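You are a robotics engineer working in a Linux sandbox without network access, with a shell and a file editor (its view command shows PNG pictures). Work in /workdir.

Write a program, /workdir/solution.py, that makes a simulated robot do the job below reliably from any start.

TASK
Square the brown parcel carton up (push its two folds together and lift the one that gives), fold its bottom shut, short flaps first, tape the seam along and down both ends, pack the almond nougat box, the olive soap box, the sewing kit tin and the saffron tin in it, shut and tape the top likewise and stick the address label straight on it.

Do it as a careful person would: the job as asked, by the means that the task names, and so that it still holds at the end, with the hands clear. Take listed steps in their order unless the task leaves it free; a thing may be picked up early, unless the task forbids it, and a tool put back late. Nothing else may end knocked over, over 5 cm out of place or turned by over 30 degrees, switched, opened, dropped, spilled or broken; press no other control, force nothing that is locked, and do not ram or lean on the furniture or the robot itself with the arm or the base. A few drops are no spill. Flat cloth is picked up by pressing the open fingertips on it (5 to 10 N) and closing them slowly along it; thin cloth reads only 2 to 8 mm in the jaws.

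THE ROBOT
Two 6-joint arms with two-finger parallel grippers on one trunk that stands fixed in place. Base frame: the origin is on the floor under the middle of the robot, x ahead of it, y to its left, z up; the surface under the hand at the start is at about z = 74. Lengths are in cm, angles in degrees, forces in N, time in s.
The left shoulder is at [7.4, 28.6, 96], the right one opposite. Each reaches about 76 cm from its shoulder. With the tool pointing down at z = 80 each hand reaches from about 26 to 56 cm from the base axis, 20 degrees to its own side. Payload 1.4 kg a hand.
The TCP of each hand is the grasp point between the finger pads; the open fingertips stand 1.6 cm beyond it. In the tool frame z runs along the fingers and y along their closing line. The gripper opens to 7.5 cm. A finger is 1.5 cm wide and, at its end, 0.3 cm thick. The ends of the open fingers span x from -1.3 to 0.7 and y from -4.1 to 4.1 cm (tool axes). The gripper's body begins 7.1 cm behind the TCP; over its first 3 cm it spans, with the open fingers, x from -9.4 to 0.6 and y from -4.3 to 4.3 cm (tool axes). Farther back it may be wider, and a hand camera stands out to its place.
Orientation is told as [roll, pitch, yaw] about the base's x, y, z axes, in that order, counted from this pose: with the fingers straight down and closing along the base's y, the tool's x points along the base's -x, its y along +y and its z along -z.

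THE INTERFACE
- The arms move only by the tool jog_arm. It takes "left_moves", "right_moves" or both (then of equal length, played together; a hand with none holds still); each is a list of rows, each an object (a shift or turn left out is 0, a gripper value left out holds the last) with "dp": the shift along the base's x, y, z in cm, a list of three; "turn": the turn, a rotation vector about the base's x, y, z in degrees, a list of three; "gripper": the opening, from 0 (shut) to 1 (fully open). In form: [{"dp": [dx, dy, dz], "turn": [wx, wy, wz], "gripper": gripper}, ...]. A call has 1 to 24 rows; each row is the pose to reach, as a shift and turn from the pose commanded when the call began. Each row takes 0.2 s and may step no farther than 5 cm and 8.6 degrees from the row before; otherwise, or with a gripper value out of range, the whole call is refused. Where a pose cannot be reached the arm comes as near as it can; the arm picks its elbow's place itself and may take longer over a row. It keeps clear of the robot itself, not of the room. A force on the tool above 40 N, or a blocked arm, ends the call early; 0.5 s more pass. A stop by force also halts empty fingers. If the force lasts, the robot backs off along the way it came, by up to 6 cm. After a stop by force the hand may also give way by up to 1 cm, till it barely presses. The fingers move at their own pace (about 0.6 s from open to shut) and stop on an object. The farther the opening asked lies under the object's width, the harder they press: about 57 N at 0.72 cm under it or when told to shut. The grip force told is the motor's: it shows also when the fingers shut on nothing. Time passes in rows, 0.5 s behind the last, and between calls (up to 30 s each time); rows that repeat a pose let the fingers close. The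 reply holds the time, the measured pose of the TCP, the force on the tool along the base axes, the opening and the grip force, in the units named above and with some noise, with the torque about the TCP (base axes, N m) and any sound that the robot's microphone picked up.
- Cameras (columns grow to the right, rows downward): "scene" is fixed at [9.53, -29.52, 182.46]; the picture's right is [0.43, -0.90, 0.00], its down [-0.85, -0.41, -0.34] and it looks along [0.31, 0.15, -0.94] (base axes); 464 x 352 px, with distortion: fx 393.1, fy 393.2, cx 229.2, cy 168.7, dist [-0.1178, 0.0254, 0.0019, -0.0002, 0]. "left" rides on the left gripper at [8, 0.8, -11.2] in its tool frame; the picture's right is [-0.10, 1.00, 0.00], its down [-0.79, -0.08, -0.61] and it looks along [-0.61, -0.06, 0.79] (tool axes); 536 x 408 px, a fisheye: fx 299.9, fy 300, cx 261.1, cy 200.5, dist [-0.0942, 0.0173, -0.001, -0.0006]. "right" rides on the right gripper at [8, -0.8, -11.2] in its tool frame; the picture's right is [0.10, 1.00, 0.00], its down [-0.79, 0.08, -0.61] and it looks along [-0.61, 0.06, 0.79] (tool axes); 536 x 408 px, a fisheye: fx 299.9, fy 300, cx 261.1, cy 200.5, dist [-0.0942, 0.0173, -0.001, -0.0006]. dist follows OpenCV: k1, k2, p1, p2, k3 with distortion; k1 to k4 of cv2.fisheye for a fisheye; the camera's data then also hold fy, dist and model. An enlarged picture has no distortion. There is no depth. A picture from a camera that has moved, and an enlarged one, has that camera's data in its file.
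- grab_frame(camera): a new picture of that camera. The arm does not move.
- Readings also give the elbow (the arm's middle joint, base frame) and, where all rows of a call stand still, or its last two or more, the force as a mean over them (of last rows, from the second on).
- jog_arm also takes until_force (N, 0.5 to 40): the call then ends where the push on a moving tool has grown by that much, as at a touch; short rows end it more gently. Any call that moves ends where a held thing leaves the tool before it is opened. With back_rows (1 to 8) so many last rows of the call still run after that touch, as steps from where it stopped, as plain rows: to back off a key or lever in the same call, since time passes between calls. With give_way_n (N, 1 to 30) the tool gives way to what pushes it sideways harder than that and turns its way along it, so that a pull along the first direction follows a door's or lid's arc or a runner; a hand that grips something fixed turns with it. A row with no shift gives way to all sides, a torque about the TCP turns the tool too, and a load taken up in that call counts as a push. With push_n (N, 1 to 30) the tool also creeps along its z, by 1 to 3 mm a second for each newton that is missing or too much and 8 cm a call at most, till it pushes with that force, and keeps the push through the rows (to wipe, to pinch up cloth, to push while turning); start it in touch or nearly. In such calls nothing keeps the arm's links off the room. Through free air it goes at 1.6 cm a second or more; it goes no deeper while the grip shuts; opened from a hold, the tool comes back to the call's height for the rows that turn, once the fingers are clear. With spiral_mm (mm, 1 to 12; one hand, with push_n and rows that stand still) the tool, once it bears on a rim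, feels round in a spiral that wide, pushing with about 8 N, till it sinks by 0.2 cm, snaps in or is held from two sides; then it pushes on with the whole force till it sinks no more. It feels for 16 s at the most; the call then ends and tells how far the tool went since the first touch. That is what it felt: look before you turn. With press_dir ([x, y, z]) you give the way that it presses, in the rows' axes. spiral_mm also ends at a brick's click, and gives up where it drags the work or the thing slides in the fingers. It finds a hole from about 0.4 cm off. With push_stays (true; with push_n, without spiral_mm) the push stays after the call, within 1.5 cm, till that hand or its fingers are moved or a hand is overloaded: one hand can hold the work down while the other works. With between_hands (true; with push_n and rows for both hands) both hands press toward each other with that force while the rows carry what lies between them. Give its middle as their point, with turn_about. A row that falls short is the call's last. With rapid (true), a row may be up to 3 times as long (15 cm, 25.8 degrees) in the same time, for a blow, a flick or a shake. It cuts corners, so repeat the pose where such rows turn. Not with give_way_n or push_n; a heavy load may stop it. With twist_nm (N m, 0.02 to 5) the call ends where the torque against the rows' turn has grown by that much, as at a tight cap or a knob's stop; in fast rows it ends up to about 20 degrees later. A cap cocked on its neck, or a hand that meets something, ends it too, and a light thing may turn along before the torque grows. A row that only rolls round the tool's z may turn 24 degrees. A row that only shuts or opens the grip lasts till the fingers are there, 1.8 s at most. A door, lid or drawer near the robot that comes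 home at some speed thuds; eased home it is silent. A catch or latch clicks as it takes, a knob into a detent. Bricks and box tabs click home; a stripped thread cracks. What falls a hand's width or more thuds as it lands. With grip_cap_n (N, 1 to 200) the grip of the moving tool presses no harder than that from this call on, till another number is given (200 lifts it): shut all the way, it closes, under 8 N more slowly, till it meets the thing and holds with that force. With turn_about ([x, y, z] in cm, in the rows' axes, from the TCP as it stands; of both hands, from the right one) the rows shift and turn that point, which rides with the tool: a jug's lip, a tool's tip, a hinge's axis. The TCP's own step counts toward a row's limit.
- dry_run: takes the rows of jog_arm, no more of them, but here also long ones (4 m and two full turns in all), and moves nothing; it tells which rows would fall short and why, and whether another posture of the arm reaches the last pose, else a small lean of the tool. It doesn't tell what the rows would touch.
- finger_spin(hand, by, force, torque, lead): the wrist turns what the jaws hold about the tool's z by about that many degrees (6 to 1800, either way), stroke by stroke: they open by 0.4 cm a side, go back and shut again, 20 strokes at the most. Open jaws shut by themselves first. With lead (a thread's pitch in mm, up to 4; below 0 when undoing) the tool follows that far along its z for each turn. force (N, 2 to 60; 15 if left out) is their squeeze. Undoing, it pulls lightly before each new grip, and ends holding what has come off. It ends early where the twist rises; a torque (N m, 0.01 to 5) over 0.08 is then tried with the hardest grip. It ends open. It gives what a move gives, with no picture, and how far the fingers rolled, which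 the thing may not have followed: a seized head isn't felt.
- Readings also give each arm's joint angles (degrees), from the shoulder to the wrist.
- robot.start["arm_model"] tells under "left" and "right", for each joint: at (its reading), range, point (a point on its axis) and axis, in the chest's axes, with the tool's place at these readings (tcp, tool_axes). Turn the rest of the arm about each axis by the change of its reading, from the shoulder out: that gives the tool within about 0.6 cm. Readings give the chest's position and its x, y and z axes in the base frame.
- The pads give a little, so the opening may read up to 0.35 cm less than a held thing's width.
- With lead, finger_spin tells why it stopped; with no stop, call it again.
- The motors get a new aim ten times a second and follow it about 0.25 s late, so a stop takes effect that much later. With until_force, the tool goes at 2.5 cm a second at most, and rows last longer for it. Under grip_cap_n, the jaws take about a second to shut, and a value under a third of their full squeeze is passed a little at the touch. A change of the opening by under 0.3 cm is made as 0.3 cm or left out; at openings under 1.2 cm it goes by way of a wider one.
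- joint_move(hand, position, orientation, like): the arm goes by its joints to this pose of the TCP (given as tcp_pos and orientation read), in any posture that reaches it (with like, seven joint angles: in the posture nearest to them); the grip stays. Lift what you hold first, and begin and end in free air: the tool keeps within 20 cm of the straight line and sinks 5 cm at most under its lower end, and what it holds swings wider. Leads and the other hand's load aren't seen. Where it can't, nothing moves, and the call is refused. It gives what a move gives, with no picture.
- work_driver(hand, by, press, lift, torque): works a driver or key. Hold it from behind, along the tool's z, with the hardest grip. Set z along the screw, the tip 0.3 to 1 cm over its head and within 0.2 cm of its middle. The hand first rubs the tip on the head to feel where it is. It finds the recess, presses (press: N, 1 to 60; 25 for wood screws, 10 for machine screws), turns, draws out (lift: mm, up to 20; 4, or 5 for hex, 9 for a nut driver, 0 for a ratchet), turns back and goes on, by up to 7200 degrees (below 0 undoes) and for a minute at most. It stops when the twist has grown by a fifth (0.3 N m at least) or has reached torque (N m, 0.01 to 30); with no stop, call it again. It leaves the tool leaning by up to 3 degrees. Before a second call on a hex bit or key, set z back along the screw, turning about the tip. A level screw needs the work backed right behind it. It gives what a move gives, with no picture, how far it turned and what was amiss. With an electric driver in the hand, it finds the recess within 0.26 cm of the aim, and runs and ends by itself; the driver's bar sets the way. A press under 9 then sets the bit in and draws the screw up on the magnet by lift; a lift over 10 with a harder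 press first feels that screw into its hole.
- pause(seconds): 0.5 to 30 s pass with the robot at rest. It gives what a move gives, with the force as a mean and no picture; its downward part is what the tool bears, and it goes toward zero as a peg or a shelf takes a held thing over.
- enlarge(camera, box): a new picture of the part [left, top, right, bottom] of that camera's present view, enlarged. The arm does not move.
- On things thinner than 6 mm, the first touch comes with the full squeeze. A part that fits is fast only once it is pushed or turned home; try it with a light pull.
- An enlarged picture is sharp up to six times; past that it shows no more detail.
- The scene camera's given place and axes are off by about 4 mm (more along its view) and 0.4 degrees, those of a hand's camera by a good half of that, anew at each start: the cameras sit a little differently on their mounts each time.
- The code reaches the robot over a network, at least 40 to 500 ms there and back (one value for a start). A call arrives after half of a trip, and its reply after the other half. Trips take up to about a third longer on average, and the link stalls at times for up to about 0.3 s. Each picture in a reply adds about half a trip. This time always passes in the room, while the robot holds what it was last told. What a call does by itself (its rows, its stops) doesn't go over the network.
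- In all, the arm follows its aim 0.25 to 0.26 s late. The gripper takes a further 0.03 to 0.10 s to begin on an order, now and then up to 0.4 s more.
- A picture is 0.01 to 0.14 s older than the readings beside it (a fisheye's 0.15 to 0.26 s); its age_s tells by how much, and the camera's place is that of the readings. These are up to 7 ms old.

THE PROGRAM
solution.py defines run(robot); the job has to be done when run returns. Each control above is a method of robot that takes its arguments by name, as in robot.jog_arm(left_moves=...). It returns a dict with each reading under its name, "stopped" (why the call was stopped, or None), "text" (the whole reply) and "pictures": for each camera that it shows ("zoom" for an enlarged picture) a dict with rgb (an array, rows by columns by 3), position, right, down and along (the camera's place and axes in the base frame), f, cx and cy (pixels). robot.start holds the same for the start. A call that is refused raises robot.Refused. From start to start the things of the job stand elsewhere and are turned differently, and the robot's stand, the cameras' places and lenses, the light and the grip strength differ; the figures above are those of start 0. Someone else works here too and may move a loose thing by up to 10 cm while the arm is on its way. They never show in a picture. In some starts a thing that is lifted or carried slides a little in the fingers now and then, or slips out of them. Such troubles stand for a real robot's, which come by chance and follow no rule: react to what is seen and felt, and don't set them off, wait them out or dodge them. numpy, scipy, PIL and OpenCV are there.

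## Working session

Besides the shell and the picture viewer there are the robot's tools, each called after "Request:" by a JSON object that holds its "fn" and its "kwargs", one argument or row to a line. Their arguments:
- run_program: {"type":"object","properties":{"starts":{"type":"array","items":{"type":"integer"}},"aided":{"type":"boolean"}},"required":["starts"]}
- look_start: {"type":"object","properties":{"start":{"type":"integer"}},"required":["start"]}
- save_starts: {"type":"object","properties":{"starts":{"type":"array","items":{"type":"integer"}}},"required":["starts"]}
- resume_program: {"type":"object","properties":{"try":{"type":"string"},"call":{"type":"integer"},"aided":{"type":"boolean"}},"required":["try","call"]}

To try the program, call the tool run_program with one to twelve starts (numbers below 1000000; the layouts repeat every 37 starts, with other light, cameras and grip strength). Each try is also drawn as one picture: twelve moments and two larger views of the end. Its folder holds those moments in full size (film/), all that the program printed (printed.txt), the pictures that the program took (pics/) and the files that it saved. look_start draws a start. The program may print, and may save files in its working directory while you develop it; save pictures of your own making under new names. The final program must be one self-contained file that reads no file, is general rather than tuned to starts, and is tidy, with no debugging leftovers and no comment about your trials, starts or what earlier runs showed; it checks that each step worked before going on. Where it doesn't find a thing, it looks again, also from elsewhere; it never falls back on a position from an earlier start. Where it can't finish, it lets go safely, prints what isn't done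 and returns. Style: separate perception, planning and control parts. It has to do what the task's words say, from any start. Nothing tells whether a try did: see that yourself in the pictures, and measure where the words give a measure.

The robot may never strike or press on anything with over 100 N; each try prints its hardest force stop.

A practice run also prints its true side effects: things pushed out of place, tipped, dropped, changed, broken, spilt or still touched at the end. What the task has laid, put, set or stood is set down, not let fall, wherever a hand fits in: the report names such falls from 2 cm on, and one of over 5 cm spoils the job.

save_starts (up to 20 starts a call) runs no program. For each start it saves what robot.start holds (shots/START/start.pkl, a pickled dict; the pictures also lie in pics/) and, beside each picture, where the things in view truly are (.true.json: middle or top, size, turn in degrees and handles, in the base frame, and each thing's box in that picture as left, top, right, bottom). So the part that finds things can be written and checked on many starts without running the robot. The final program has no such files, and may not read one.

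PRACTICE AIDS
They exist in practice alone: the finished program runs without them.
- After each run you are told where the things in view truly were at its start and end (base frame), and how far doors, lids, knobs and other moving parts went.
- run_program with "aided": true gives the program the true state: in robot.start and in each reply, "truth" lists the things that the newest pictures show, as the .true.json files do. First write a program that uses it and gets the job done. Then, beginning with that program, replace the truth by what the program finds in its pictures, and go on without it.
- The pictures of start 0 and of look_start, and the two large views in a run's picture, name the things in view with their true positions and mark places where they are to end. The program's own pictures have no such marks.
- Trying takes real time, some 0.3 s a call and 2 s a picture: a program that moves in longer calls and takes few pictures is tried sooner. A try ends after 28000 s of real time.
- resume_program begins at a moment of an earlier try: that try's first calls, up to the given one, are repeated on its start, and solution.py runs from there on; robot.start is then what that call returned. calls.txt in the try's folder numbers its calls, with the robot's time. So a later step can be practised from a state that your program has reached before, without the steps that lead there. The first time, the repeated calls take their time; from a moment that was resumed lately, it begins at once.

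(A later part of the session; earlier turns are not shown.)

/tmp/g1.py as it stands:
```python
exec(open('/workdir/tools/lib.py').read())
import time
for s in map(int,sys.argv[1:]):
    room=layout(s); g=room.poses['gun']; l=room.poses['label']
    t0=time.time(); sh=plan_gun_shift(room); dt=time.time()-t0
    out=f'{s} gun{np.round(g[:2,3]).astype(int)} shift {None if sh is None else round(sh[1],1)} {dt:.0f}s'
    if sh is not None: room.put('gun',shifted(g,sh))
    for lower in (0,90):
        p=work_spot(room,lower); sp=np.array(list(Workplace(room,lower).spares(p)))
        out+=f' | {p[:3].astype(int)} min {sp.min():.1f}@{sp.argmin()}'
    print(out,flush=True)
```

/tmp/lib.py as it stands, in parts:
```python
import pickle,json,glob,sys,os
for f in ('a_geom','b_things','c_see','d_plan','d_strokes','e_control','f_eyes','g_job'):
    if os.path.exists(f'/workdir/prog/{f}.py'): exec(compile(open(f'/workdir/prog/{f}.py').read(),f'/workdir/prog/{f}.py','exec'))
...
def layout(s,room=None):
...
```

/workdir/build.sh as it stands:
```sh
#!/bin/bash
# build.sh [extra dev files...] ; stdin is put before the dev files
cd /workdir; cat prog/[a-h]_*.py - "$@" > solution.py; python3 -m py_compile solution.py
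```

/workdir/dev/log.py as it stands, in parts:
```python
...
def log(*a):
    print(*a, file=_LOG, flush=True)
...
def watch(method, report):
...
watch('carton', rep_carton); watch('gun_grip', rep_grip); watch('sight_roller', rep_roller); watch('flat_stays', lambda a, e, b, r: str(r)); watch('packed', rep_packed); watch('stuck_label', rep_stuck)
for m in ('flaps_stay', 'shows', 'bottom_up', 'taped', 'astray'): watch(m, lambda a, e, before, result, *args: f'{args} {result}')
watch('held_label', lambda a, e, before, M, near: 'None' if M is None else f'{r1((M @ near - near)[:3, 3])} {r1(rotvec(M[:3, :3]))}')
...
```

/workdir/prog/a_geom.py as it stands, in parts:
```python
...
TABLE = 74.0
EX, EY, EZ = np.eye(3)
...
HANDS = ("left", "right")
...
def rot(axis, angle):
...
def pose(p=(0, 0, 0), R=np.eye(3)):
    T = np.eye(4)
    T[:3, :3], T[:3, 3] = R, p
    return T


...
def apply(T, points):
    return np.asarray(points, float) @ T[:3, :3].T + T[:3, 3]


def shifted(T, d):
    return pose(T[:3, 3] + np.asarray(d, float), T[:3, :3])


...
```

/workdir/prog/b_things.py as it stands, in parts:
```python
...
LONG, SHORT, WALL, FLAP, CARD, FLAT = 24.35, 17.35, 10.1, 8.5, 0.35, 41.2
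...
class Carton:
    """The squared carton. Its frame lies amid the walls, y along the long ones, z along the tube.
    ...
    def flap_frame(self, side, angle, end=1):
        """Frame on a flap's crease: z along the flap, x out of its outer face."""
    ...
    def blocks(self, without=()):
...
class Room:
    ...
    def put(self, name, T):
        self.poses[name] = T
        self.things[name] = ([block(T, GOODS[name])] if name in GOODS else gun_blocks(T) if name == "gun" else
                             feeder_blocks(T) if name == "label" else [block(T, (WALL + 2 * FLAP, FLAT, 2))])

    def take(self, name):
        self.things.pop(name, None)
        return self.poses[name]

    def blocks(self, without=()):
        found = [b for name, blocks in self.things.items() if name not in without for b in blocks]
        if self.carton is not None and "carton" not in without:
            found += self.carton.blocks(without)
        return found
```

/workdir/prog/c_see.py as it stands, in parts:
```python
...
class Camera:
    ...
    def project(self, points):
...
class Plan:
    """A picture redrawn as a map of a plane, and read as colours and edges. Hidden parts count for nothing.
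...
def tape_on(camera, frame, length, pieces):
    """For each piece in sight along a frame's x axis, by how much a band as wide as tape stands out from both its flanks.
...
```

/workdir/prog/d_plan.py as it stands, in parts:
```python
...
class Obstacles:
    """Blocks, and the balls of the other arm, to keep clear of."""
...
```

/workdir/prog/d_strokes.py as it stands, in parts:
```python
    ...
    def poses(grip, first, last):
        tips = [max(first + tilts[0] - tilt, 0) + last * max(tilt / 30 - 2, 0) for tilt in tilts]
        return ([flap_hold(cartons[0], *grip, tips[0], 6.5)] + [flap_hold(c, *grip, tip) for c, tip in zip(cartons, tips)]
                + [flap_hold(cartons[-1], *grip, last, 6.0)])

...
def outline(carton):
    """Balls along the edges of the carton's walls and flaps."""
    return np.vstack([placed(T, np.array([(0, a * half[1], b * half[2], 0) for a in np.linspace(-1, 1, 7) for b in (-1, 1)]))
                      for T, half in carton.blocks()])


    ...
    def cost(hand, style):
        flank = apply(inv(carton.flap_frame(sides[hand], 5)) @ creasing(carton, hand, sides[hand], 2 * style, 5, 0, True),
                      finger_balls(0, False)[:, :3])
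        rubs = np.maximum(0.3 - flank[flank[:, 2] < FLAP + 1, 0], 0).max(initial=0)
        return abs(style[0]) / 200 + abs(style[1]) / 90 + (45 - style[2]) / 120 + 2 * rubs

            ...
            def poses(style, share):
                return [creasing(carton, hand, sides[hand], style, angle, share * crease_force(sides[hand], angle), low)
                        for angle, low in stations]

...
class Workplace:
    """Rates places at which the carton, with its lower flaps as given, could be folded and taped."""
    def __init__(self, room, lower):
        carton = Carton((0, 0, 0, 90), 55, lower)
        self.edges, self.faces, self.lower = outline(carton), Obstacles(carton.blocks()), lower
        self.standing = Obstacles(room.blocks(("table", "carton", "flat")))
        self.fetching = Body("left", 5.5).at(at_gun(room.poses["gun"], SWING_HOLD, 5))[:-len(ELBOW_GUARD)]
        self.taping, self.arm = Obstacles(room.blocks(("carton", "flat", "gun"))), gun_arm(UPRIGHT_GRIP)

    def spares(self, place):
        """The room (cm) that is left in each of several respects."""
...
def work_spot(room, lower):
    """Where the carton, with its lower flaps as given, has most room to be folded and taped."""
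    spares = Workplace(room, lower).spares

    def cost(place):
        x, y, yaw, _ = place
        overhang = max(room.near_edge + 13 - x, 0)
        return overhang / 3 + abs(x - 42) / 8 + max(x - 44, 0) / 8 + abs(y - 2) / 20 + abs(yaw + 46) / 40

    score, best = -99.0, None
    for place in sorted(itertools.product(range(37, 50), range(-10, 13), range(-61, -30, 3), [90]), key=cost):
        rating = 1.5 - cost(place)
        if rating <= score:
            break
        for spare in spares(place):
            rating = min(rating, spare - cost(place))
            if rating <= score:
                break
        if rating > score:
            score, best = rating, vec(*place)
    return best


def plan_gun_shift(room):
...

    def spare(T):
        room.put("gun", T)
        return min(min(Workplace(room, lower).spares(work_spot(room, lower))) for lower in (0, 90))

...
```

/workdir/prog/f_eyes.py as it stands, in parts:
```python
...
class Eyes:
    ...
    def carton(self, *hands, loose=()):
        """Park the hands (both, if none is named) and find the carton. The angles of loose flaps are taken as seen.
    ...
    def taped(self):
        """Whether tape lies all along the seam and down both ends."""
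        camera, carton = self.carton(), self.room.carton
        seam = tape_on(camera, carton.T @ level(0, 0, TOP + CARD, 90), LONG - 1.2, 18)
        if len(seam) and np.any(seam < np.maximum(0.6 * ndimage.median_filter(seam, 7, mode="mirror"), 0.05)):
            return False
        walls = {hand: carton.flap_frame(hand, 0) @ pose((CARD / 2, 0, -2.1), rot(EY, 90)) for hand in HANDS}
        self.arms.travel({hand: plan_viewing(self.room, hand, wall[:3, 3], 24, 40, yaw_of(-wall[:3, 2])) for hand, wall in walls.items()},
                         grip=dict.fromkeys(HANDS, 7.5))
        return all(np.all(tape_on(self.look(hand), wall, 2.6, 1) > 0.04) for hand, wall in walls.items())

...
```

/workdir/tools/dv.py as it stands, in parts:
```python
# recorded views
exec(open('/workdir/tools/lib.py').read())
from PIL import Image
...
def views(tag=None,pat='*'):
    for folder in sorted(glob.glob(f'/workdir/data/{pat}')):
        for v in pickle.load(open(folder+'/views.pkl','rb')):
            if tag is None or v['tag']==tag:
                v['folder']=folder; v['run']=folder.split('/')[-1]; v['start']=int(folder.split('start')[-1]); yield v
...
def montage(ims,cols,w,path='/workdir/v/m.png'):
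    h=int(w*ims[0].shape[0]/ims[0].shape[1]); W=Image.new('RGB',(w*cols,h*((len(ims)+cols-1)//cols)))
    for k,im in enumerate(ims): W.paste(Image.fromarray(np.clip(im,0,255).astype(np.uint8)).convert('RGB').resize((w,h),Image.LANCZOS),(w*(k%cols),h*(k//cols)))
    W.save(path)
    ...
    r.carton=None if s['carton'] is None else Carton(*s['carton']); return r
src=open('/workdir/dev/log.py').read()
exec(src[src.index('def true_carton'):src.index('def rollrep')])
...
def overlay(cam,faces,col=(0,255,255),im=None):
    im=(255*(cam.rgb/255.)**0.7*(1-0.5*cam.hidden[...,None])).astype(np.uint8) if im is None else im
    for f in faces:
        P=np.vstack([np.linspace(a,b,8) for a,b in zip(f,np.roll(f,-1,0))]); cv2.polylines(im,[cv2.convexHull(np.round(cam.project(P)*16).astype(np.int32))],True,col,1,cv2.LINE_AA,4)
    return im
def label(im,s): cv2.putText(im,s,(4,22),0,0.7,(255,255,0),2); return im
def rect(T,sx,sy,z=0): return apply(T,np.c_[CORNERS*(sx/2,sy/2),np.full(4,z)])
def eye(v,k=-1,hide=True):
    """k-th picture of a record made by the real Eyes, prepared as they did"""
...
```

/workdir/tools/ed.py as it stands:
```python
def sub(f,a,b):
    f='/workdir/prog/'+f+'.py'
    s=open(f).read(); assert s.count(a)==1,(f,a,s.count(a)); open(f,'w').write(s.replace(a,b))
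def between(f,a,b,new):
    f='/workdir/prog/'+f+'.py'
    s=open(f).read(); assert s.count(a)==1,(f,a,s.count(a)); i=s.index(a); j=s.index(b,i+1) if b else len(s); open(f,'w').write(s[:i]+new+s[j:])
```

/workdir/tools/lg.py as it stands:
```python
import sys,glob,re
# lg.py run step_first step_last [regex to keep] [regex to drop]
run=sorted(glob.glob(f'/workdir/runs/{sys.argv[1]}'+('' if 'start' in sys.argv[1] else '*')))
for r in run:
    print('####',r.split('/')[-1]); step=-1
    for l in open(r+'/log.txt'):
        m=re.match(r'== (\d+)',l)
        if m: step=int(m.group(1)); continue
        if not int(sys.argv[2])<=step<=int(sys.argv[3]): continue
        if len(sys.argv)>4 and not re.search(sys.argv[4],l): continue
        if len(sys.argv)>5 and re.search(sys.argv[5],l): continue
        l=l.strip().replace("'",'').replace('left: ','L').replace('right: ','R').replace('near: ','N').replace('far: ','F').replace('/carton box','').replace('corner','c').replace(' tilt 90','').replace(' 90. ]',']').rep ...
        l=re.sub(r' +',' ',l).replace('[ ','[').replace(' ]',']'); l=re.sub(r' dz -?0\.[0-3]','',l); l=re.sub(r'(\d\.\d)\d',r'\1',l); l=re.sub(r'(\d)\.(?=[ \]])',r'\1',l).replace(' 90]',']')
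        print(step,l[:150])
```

```bash
cd /workdir && export OMP_NUM_THREADS=1 OPENBLAS_NUM_THREADS=1; cat > /tmp/e3.py <<'E'
exec(open('/workdir/tools/ed.py').read())
sub('d_strokes','''        self.edges, self.faces, self.lower = outline(carton), Obstacles(carton.blocks()), lower
''','''        self.edges, self.faces, self.lower = outline(carton), Obstacles(carton.blocks()), lower
        self.edges[:, 2] = np.maximum(self.edges[:, 2], TABLE + 3)
''')
between('d_strokes','''    def spare(T):''','''

# ----''','''    def spare():
        return min(min(Workplace(room, lower).spares(work_spot(room, lower))) for lower in (0, 90))

    before = spare()
    if before > 0.6:
        return None
    room.put("gun", shifted(gun, shift))
    after = spare()
    room.put("gun", gun)
    return shift if after > before + 0.2 else None
''')
E
python3 /tmp/e3.py; cat > /tmp/g3.py <<'E'
exec(open('/workdir/tools/lib.py').read())
room=layout(4); room.take('flat'); g=room.poses['gun']
lower=int(sys.argv[1])
for sh in (0,2.5,3.5):
    room.put('gun',shifted(g,sh*EY)); W=Workplace(room,lower); res=[]
    for p in itertools.product(range(34,44),range(-12,1),range(-61,-20,3),[90]):
        m=9
        for s in W.spares(p):
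            m=min(m,s)
            if m<-1.5: break
        res.append((m,p))
    res.sort(reverse=True)
    for m,p in res[:3]: print(sh,lower,p[:3],np.round(list(W.spares(p)),1))
E
(python3 /tmp/g3.py 0 > /tmp/o1 &  python3 /tmp/g3.py 90 > /tmp/o2; wait; cat /tmp/o1 /tmp/o2)
```

```text
0 0 (39, -6, -55) [ 0.6 -0.2 13.1  1.1 12.   4.5  9.6  0.1 17.5  0.1 14.  -0.1 12.6  5.3 22.2  0. ]
0 0 (39, -5, -55) [-0.2 -0.2 12.7  1.1 11.6  4.5  9.7  0.1 17.3  0.1 13.8 -0.1 12.4  5.3 22.7  0.7]
0 0 (39, -7, -55) [ 1.5 -0.2 13.4  1.1 12.4  4.5  9.5  0.1 17.7  0.1 14.2 -0.1 12.9  5.3 21.  -0.5]
2.5 0 (39, -3, -52) [-0.   0.6 12.6  1.8 11.5  5.2 12.7  0.3 17.3  0.3 13.8  0.1 12.4  5.3 21.8  0.4]
2.5 0 (39, -4, -52) [ 0.7  0.6 13.   1.8 11.9  5.2 13.   0.3 17.4  0.3 14.   0.1 12.6  5.3 21.6 -0.1]
2.5 0 (39, -5, -55) [ 2.  -0.2 12.7  1.1 11.6  4.5  9.7  0.1 17.3  0.1 13.8 -0.1 12.4  5.3 22.7  0.7]
3.5 0 (39, -3, -52) [ 0.8  0.6 12.6  1.8 11.5  5.2 12.7  0.3 17.3  0.3 13.8  0.1 12.4  5.3 21.8  0.4]
3.5 0 (39, -2, -52) [-0.   0.6 12.2  1.8 11.2  5.2 12.3  0.3 17.2  0.3 13.6  0.1 12.2  5.3 21.9  0.9]
3.5 0 (39, -4, -52) [ 1.6  0.6 13.   1.8 11.9  5.2 13.   0.3 17.4  0.3 14.   0.1 12.6  5.3 21.6 -0.1]
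0 90 (41, -3, -55) [-1.5 -6.2 11.4 -4.9 10.9 -1.5 10.3  1.7 10.8  1.7  7.1  1.5  5.5  5.3 17.5  9.4  1. ]
0 90 (35, -9, -43) [ 1.9  2.3  4.   2.5  3.9  5.3  9.6 -1.5 13.8 -1.6 12.2 -1.5 12.   3.3 16.1 10.6 -5.3]
0 90 (36, -12, -49) [ 3.6 -0.4  6.7  0.8  6.7  4.3 11.6 -1.4 14.9 -1.5 12.1 -1.6 11.7  3.8 18.4 10.8 -6.2]
2.5 90 (37, -2, -49) [-0.3 -1.2  7.  -0.   7.1  3.4 11.7 -1.1 11.3 -1.1  7.9 -1.2  6.9  5.3 17.8 10.2 -0.8]
2.5 90 (37, -1, -49) [-1.3 -1.2  7.  -0.   7.1  3.3 11.7 -1.1 11.1 -1.1  7.6 -1.2  6.5  5.3 17.2 10.  -0. ]
2.5 90 (37, 0, -43) [-1.3  0.6  5.2  1.6  5.3  0.8 10.3 -0.3 11.6 -0.3  8.3 -0.5  7.5  5.3 17.6  9.3 -1.1]
3.5 90 (37, -1, -46) [-0.4 -0.3  6.   0.8  6.2  2.5 11.  -0.7 11.5 -0.7  8.1 -0.9  7.2  5.3 18.   9.8 -1.1]
3.5 90 (39, -1, -43) [-0.6 -1.1  6.2 -0.1  6.3  1.8 11.1  1.3 12.   1.3  8.7  1.1  7.9  5.3 18.6  8.7 -1.1]
3.5 90 (38, -1, -46) [-0.4 -1.2  6.6 -0.1  6.7  2.5 11.4  0.1 11.5  0.1  8.1 -0.1  7.2  5.3 18.2  9.4 -0.9]
```

```bash
cd /workdir && export OMP_NUM_THREADS=1 OPENBLAS_NUM_THREADS=1; cat > /tmp/e4.py <<'E'
exec(open('/workdir/tools/ed.py').read())
sub('d_strokes','rating = min(rating, spare - cost(place))','rating = min(rating, min(spare, 3 * spare) - cost(place))')
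E
python3 /tmp/e4.py; (python3 /tmp/g1.py 4 29 11 36 31 8 17 > /tmp/o1 &  python3 /tmp/g1.py 22 12 15 9 32 13 20 34 > /tmp/o2; wait; cat /tmp/o1 /tmp/o2); python3 tools/lg.py 143_start11 10 10 | head -30
```

```text
4 gun[40 15] shift 2.5 23s | [ 39  -3 -52] min -0.0@0 | [ 37  -2 -49] min -1.2@11
29 gun[46 16] shift 2.5 17s | [ 43  -5 -55] min 1.4@5 | [ 42  -2 -55] min 1.2@1
11 gun[47 16] shift 1.6 19s | [ 43  -7 -55] min 1.0@15 | [ 42  -4 -58] min 1.6@16
36 gun[46 16] shift None 10s | [ 43  -7 -55] min 1.0@15 | [ 41  -4 -61] min 1.3@0
31 gun[52 16] shift None 8s | [ 43  -7 -55] min 1.0@15 | [ 41  -6 -61] min 1.0@0
8 gun[55 18] shift None 9s | [ 43  -6 -55] min 1.2@15 | [ 43  -5 -58] min 1.0@16
17 gun[60 19] shift None 15s | [ 43  -5 -55] min 1.4@5 | [ 43  -4 -58] min 1.7@16
22 gun[36 22] shift None 6s | [ 40   1 -49] min 0.9@0 | [ 40   1 -46] min 0.9@16
12 gun[45 21] shift 1.6 13s | [ 42  -1 -52] min 1.9@15 | [ 42   2 -46] min 0.7@0
15 gun[43 22] shift None 2s | [ 42  -1 -52] min 1.4@1 | [ 41   1 -49] min 1.1@0
9 gun[48 20] shift None 1s | [ 42  -3 -55] min 1.8@0 | [ 42  -2 -55] min 1.9@16
32 gun[45 26] shift None 7s | [ 42   2 -49] min 1.7@1 | [ 39   2 -46] min 0.7@11
13 gun[41 31] shift None 7s | [ 40   4 -46] min 1.5@11 | [ 39   8 -37] min 1.0@16
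20 gun[43 31] shift None 6s | [ 41   5 -46] min 1.6@1 | [ 39   4 -40] min 0.9@16
34 gun[38 27] shift None 2s | [ 42   4 -46] min 1.4@15 | [ 40   5 -43] min 1.7@3
#### 143_start11
10 [366] close_look gun [47.7,15.1] 4 err [0.1,-0.0,0.0] -0
10 [368] close_look gun [47.8,15.4] 6 err [0.2,0.3,0.0] 1
10 [374] gun_grip [-9.7,-1.3,0.2] -5.5 true [-8.9,-1.3,0.2] -1.6 roller err [-1.2,-0.0,-1.4]
10 [381] sight_roller read err [-0.4,0.5,-0.3] seen err [0.1,0.3,-0.4] true n 0.3
10 [383] gun_grip [-9.5,-1.3,0.2] -4.3 true [-9.7,-1.0,-0.5] -5.7 roller err [0.3,0.3,-0.1]
10 [384] sight_roller read err [-0.1,0.4,-0.1] seen err [0.0,0.2,-0.4] true n 0.3
10 HEARD 387 lay/roll snap,rip
10 [393] sight_roller read err [0.5,-0.5,0.0] seen err [0.2,-0.4,0.2] true n -0.3
10 [395] sight_roller read err [-0.1,-0.8,-0.2] seen err [-0.2,-0.5,0.1] true n -0.0
10 [397] sight_roller read err [0.1,-0.7,-0.5] seen err [-0.0,0.9,0.4] true n -0.8
10 HEARD 403 last_wall/roll snap,rip,snap
10 [413] gun_grip [-9.8,-1.1,0.2] 34.0 true [-10.3,-1.4,-0.2] 35.9 roller err [-0.9,-0.3,0.9]
10 [420] carton tape_seam [40.5,-7.0,-61.0,90.0] moved [0.2,0.0,0.5] err [0.2,0.1,0.4] c 90/90 dz -0.5 {N90} {}
10 [423] taped () False
10 [426] find gun [47.8,15.1] 4 err [0.2,-0.1,0.0] -0
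10 [428] close_look gun [47.6,15.1] 4 err [0.0,-0.1,0.0] -1
10 [430] close_look gun [47.9,15.4] 5 err [0.3,0.2,0.0] 0
10 [436] gun_grip [-9.8,-1.3,0.2] -5.2 true [-8.9,-1.3,-0.0] -0.2 roller err [-1.7,-0.2,-1.7]
10 [443] sight_roller read err [-2.3,0.4,-0.6] seen err [0.3,0.3,-0.6] true n 2.1
10 [445] gun_grip [-9.3,-1.3,0.2] 0.9 true [-9.5,-0.9,-0.6] -1.2 roller err [0.4,0.2,-0.1]
10 [446] sight_roller read err [-0.0,0.5,-0.1] seen err [0.1,0.3,-0.5] true n 0.2
10 HEARD 449 lay/roll snap,rip
10 [455] sight_roller read err [0.5,-0.4,-0.0] seen err [0.1,-1.4,0.5] true n 0.0
10 [457] sight_roller read err [0.3,-0.5,-0.2] seen err [0.3,-0.7,0.1] true n -0.5
10 [459] sight_roller read err [0.0,-0.8,-0.5] seen err [-0.1,0.7,0.4] true n -0.7
10 HEARD 465 last_wall/roll snap,rip,snap
10 [475] gun_grip [-9.4,-1.1,0.2] 31.5 true [-9.9,-1.4,-0.3] 32.7 roller err [-0.7,-0.3,0.9]
10 [482] carton tape_seam [40.4,-7.0,-59.8,90.0] moved [-0.1,0.0,1.2] err [0.1,0.1,1.6] c 90/90 dz -0.5 {N90} {}
10 [486] taped () True
```

```bash
cd /workdir && export OMP_NUM_THREADS=1 OPENBLAS_NUM_THREADS=1; sed -n '/^def tape_on/,/^def /p' prog/c_see.py; cat > /tmp/v2.py <<'E'
exec(open('/workdir/tools/dv.py').read())
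ims=[]
for v in list(views('taped','143_start11'))[1:]+list(views('taped','143_start41'))[2:]:
    carton=Carton(*v['room']['carton'])
    for k,(n,name) in enumerate(v['pics']):
        if name in HANDS:
            c=eye(v,k); wall=carton.flap_frame(name,0)@pose((CARD/2,0,-2.1),rot(EY,90))
            t=tape_on(c,wall,2.6,1); print(v['run'],n,name,t)
            ims.append(label(overlay(c,[rect(wall,2.6,4.8)]),f'{n} {name} {np.round(t,2)}'))
montage(ims,3,480)
E
python3 /tmp/v2.py
```

```text
def tape_on(camera, frame, length, pieces):
    """For each piece in sight along a frame's x axis, by how much a band as wide as tape stands out from both its flanks.

    It is more orange than they are or, where it gleams, lighter."""
    plan = Plan(camera, frame, (length / 2, 7), 0.2)
    layers = plan.tints @ unit(np.subtract(*PALETTE["orange"], *PALETTE["card"])), np.log(plan.light + 4)
    return vec(*(max(across[k + 9:k + 29].mean() - max(across[k:k + 5].mean(), across[k + 33:k + 38].mean())
                     for across in (layer[rows].mean(axis=0) for layer in layers) for k in range(len(across) - 37))
                 for rows in np.array_split(np.arange(len(plan.light)), pieces) if plan.seen[rows, 12:-12].all()))


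# --------------------------------------------------------------------------------------
# Things in the hand
# --------------------------------------------------------------------------------------

RED_PART, TAPE_PART = dict(red=1.5, orange=-0.5), dict(orange=1.5, yellow=0.5, card=-0.4, red=-0.5)
STEEL_PART = dict(table=0.0, grey=0.0, card=0.0, blue=0.0, green=0.0, orange=-0.5)
HELD_GUN = np.array([*GUN_PARTS, prism([(8.5, 3.3), (13.0, -5.7)], -2.4, 2.4), prism(disc(ROLLER, ROLLER_RADIUS), -2.4, 2.4),
                     prism(disc(ROLL, 3.7), 2.4, 2.5), prism(disc(ROLL, 3.7), -2.5, -2.4),
                     prism([(-3.7, -3.2), (-3.7, 2.2), (6.3, 2.2), (14.8, -4.4), (13.8, -5.6)], -2.9, -2.6)])
HELD_COLOURS = (RED_PART, TAPE_PART, TAPE_PART, dict(TAPE_PART, grey=-0.3), RED_PART, RED_PART, STEEL_PART)


def find_gun(camera, tool, grip, spreads, height=None):
143_start11 423 left [0.03]
143_start11 485 left [0.05]
143_start11 486 right [0.27]
143_start41 381 left [0.32]
143_start41 382 right [0.]
```

View /workdir/v/m.png

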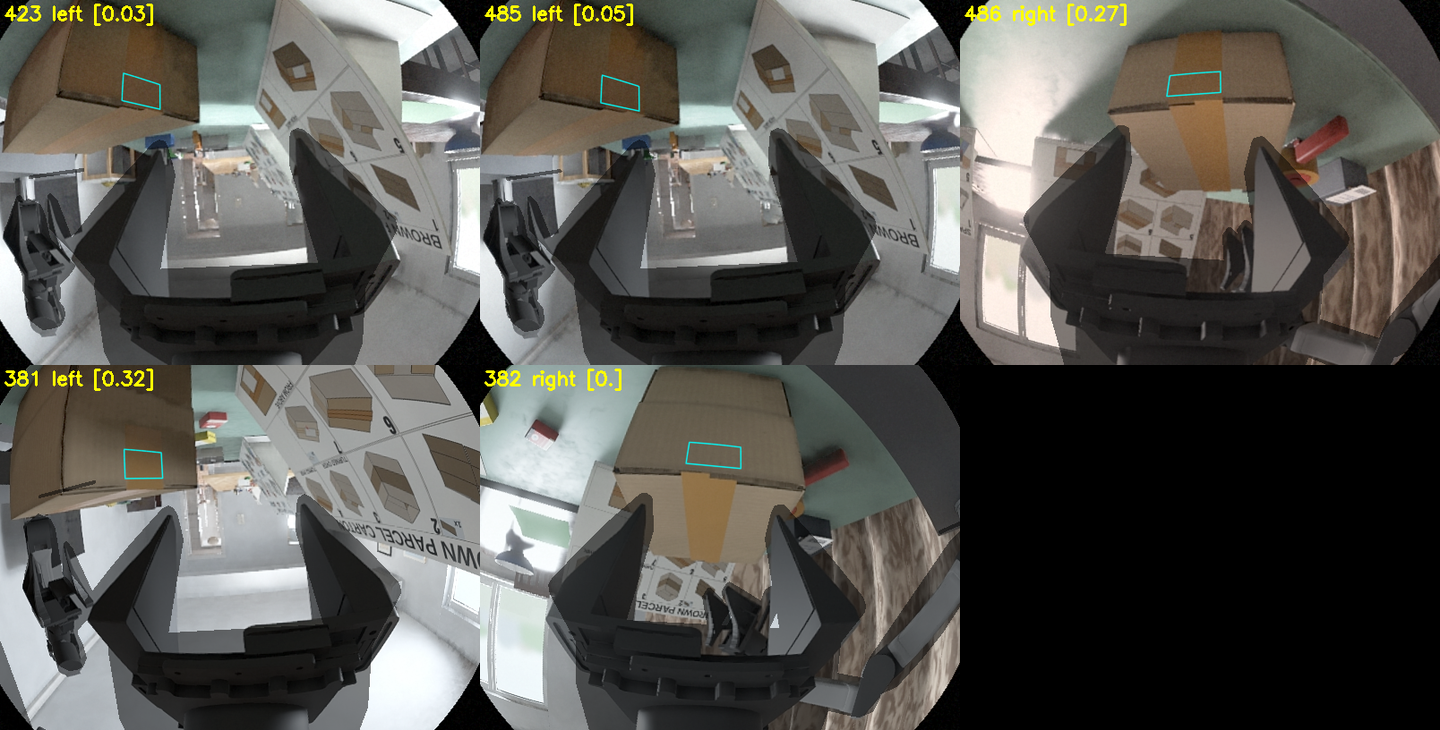

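```bash
cd /workdir && export OMP_NUM_THREADS=1 OPENBLAS_NUM_THREADS=1; sed -n 60,135p prog/c_see.py; cat > /tmp/v3.py <<'E'
exec(open('/workdir/tools/dv.py').read())
ims=[]; rows=[]
for v in views('taped','1[34]*'):
    if 'before' not in v or 'mounts' not in v['before']: continue
    carton=Carton(*v['room']['carton'])
    for k,(n,name) in enumerate(v['pics']):
        if name in HANDS and k>=len(v['pics'])-2:
            c=eye(v,k); wall=carton.flap_frame(name,0)@pose((CARD/2,0,-2.1),rot(EY,90))
            t=tape_on(c,wall,2.6,1); rows.append((t[0] if len(t) else -1,v['run'],n,name))
            if len(t) and t[0]<0.15:
                P=Plan(c,wall@pose((2,0,0)),(5,9),0.06); 
                uv=c.project(apply(wall,np.array([(x,y,0) for x in np.arange(-3,7,.05) for y in np.arange(-9,9,.05)]))).reshape(200,360,2).astype(np.float32)
                im=cv2.remap(c.rgb,uv[...,0],uv[...,1],cv2.INTER_LINEAR).astype(float); im=np.clip(im*130/np.median(im[...,0]),0,255).astype(np.uint8)
                ims.append(label(im,f"{v['run'][:3]} {v['start']} {n} {name[0]} {t[0]:.2f}"))
print([round(float(r[0]),2) for r in sorted(rows)])
montage(ims[:16],4,360)
E
python3 /tmp/v3.py
```

```text
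        """Mark the part of the picture that these limbs, each a set of balls, cover."""
        for balls in limbs:
            points = (balls[:, None, :3] + (balls[:, 3, None, None] + 0.4) * AROUND).reshape(-1, 3)
            local = apply(inv(self.T), points)
            ahead = points[local[:, 2] > 0.2 * np.linalg.norm(local, axis=1)]
            if len(ahead) > 2:
                cv2.fillConvexPoly(self.hidden, cv2.convexHull(np.round(self.project(ahead)).astype(np.int32)), 1)


AROUND = np.array([unit(way) for way in itertools.product((-1, 0, 1), repeat=3) if any(way)])


def tint(rgb):
    """Log ratios of red and of blue to green: the same in light and shade."""
    logs = np.log(np.asarray(rgb, np.float32) + 4)
    return logs[..., ::2] - logs[..., 1:2]


# Tints, counted from that of grey
PALETTE = dict(table=[(-0.18, -0.10)], grey=[(0, 0)], card=[(0.20, -0.30)], orange=[(0.38, -0.70)],
               red=[(0.72, -0.07), (0.4, 0.0)], yellow=[(0.10, -0.85), (0.02, -0.42)], green=[(-0.44, -0.48)],
               blue=[(-0.42, 0.42), (-0.22, 0.24)])


def grey_of(camera):
    """The tint that grey has in this camera, from the commonest greenish tint where the table is."""
    height, width = camera.rgb.shape[:2]
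    pixels = np.stack(np.meshgrid(np.arange(0, width, 2), np.arange(0, height, 2)), -1)
    x, y, _ = np.moveaxis(camera.on_plane(pixels, TABLE), -1, 0)
    rgb = cv2.blur(camera.rgb, (3, 3))[::2, ::2]
    tints = tint(rgb)[(rgb[..., 1] > 35) & (x > 22) & (x < 70) & (y > -70) & (y < 50)]
    counts, *edges = np.histogram2d(*tints[tints.sum(axis=1) < -0.16].T, bins=60, range=[(-0.9, 0.3), (-0.8, 0.4)])
    peak = np.unravel_index(np.argmax(ndimage.gaussian_filter(counts, 1.5)), counts.shape)
    return vec(edges[0][peak[0]], edges[1][peak[1]]) + 0.01 - PALETTE["table"][0]


class Plan:
    """A picture redrawn as a map of a plane, and read as colours and edges. Hidden parts count for nothing.

    The map reaches so far to each side of the frame's origin; its rows run along x, its columns along y."""

    def __init__(self, camera, frame, half, cell):
        self.into, self.cell, self.low = inv(frame), cell, -np.broadcast_to(half, 2)
        self.eye = camera.T[:3, 3]
        grid = np.meshgrid(*(np.arange(low, -low, cell) for low in self.low), [0], indexing="ij")
        self.points = apply(frame, np.concatenate(grid, -1))
        uv = camera.project(self.points).astype(np.float32)
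        pixels = np.linalg.norm(np.diff(camera.project(apply(frame, cell * np.array([EX, 0 * EX, EY]))), axis=0), axis=1).min()
        source = cv2.GaussianBlur(camera.rgb.astype(np.float32), (0, 0), np.clip(0.4 * pixels, 0.6, 3))
        rgb = cv2.remap(source, uv, None, cv2.INTER_LINEAR, borderMode=cv2.BORDER_REPLICATE)
        self.seen = cv2.remap(1 - camera.hidden, uv, None, cv2.INTER_NEAREST) > 0
        self.light = rgb.mean(axis=-1)
        self.tints = tints = tint(rgb) - camera.grey
        self.sure = (self.seen * np.clip((self.light - 8) / 18, 0, 1)).astype(np.float32)
        nearness = np.float32([-40 * np.min([((tints - shade) ** 2).sum(axis=-1) for shade in shades], axis=0)
                               for shades in PALETTE.values()])
        shares = np.exp(nearness - nearness.max(axis=0))
        self.colours = dict(zip(PALETTE, shares / shares.sum(axis=0)))
        layers = np.dstack([np.log(self.light + 12), tints * self.sure[..., None]])
        self.edges = [((np.tanh(np.linalg.norm(np.diff(layers, axis=axis), axis=-1) / 0.07) - 0.35) * seen).astype(np.float32)
                      for axis, seen in enumerate((self.seen[1:], self.seen[:, 1:]))]

    def evidence(self, **worth):
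        """For each cell, how well it suits a thing to which colours are worth so much; others are worth -1."""
        return self.sure * sum(worth.get(name, -1.0) * share for name, share in self.colours.items())

    def cells(self, points):
        eye = apply(self.into, self.eye)
        rays = apply(self.into, points) - eye
        return (eye[:2] + rays[..., :2] / np.maximum(-rays[..., 2:] / eye[2], 0.05) - self.low) / self.cell

    def draw(self, parts, layers=0):
        """A map of the numbers, from 1 on, of these convex parts. Within a layer, nearer and higher ones lie on top."""
        drawn, middles = np.zeros(self.light.shape, np.uint8), parts.mean(axis=1)
        corners = np.round(16 * self.cells(parts)[..., ::-1]).astype(np.int32)
        for k in np.argsort(100 * layers + (self.into[2, 2] > 0.999) * middles[:, 2] - np.linalg.norm(middles - self.eye, axis=1)):
[0.0, 0.0, 0.0, 0.0, 0.03, 0.05, 0.07, 0.08, 0.09, 0.09, 0.1, 0.12, 0.18, 0.19, 0.2, 0.22, 0.22, 0.23, 0.27, 0.27, 0.31, 0.31, 0.32, 0.32, 0.33, 0.33, 0.34, 0.34, 0.34, 0.34, 0.35, 0.35, 0.36, 0.36, 0.36, 0.36, 0.36, 0.36, 0.37, 0.37, 0.37, 0.37, 0.38, 0.38, 0.38, 0.38, 0.39, 0.4, 0.4, 0.41, 0.42, 0.42, 0.43, 0.46]
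```

View /workdir/v/m.png

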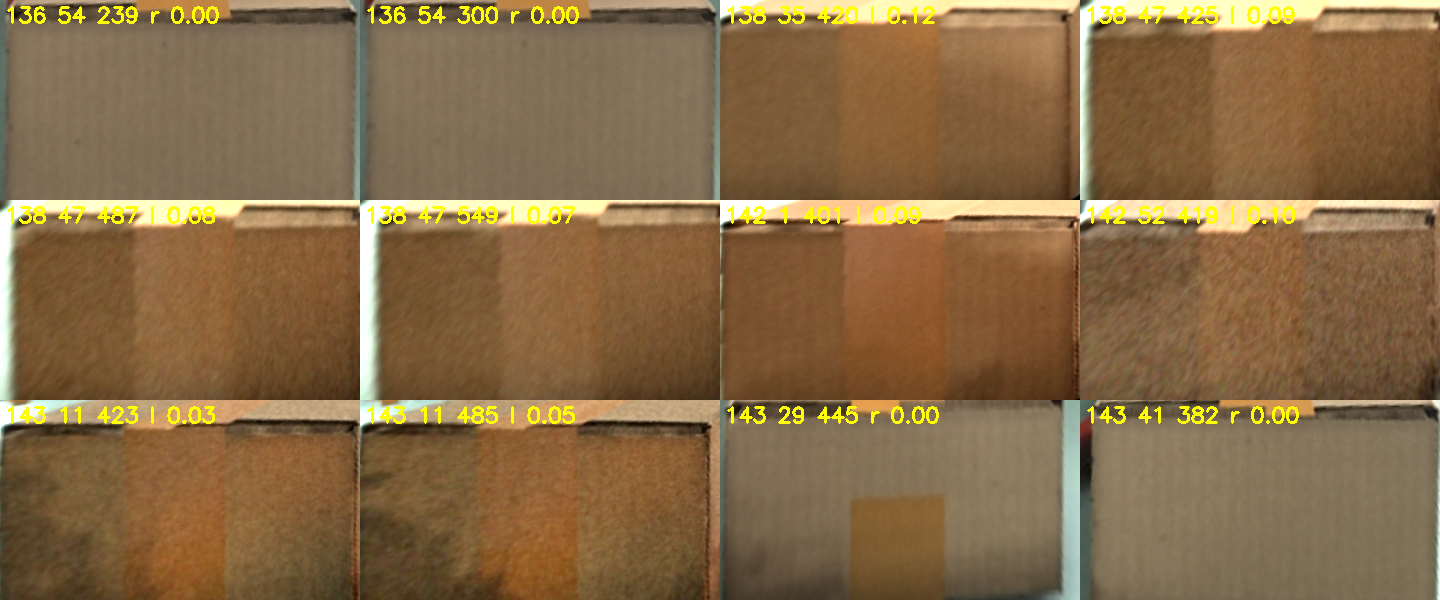

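```bash
cd /workdir && export OMP_NUM_THREADS=1 OPENBLAS_NUM_THREADS=1; sed -i 's/wall, 2.6, 1) > 0.04)/wall, 2.6, 1) > 0.02)/' prog/f_eyes.py && grep -c "2.6, 1) > 0.02" prog/f_eyes.py; sed -i "s/for m in ('flaps_stay', 'shows', 'bottom_up', 'taped', 'astray')/for m in ('flaps_stay', 'shows', 'bottom_up', 'taped', 'astray')/" dev/log.py; python3 - <<'E'
s=open('/workdir/dev/log.py').read()
a="for m in ('flaps_stay', 'shows'"
if "watch('gun_hangs'" not in s: s=s.replace(a,"watch('gun_hangs', lambda a, e, b, r, g: None if r else 'False')\n"+a,1)
open('/workdir/dev/log.py','w').write(s)
E
echo "" | ./build.sh dev/log.py; python3 -m pyflakes solution.py 2>/dev/null | head
```

```text
1
```

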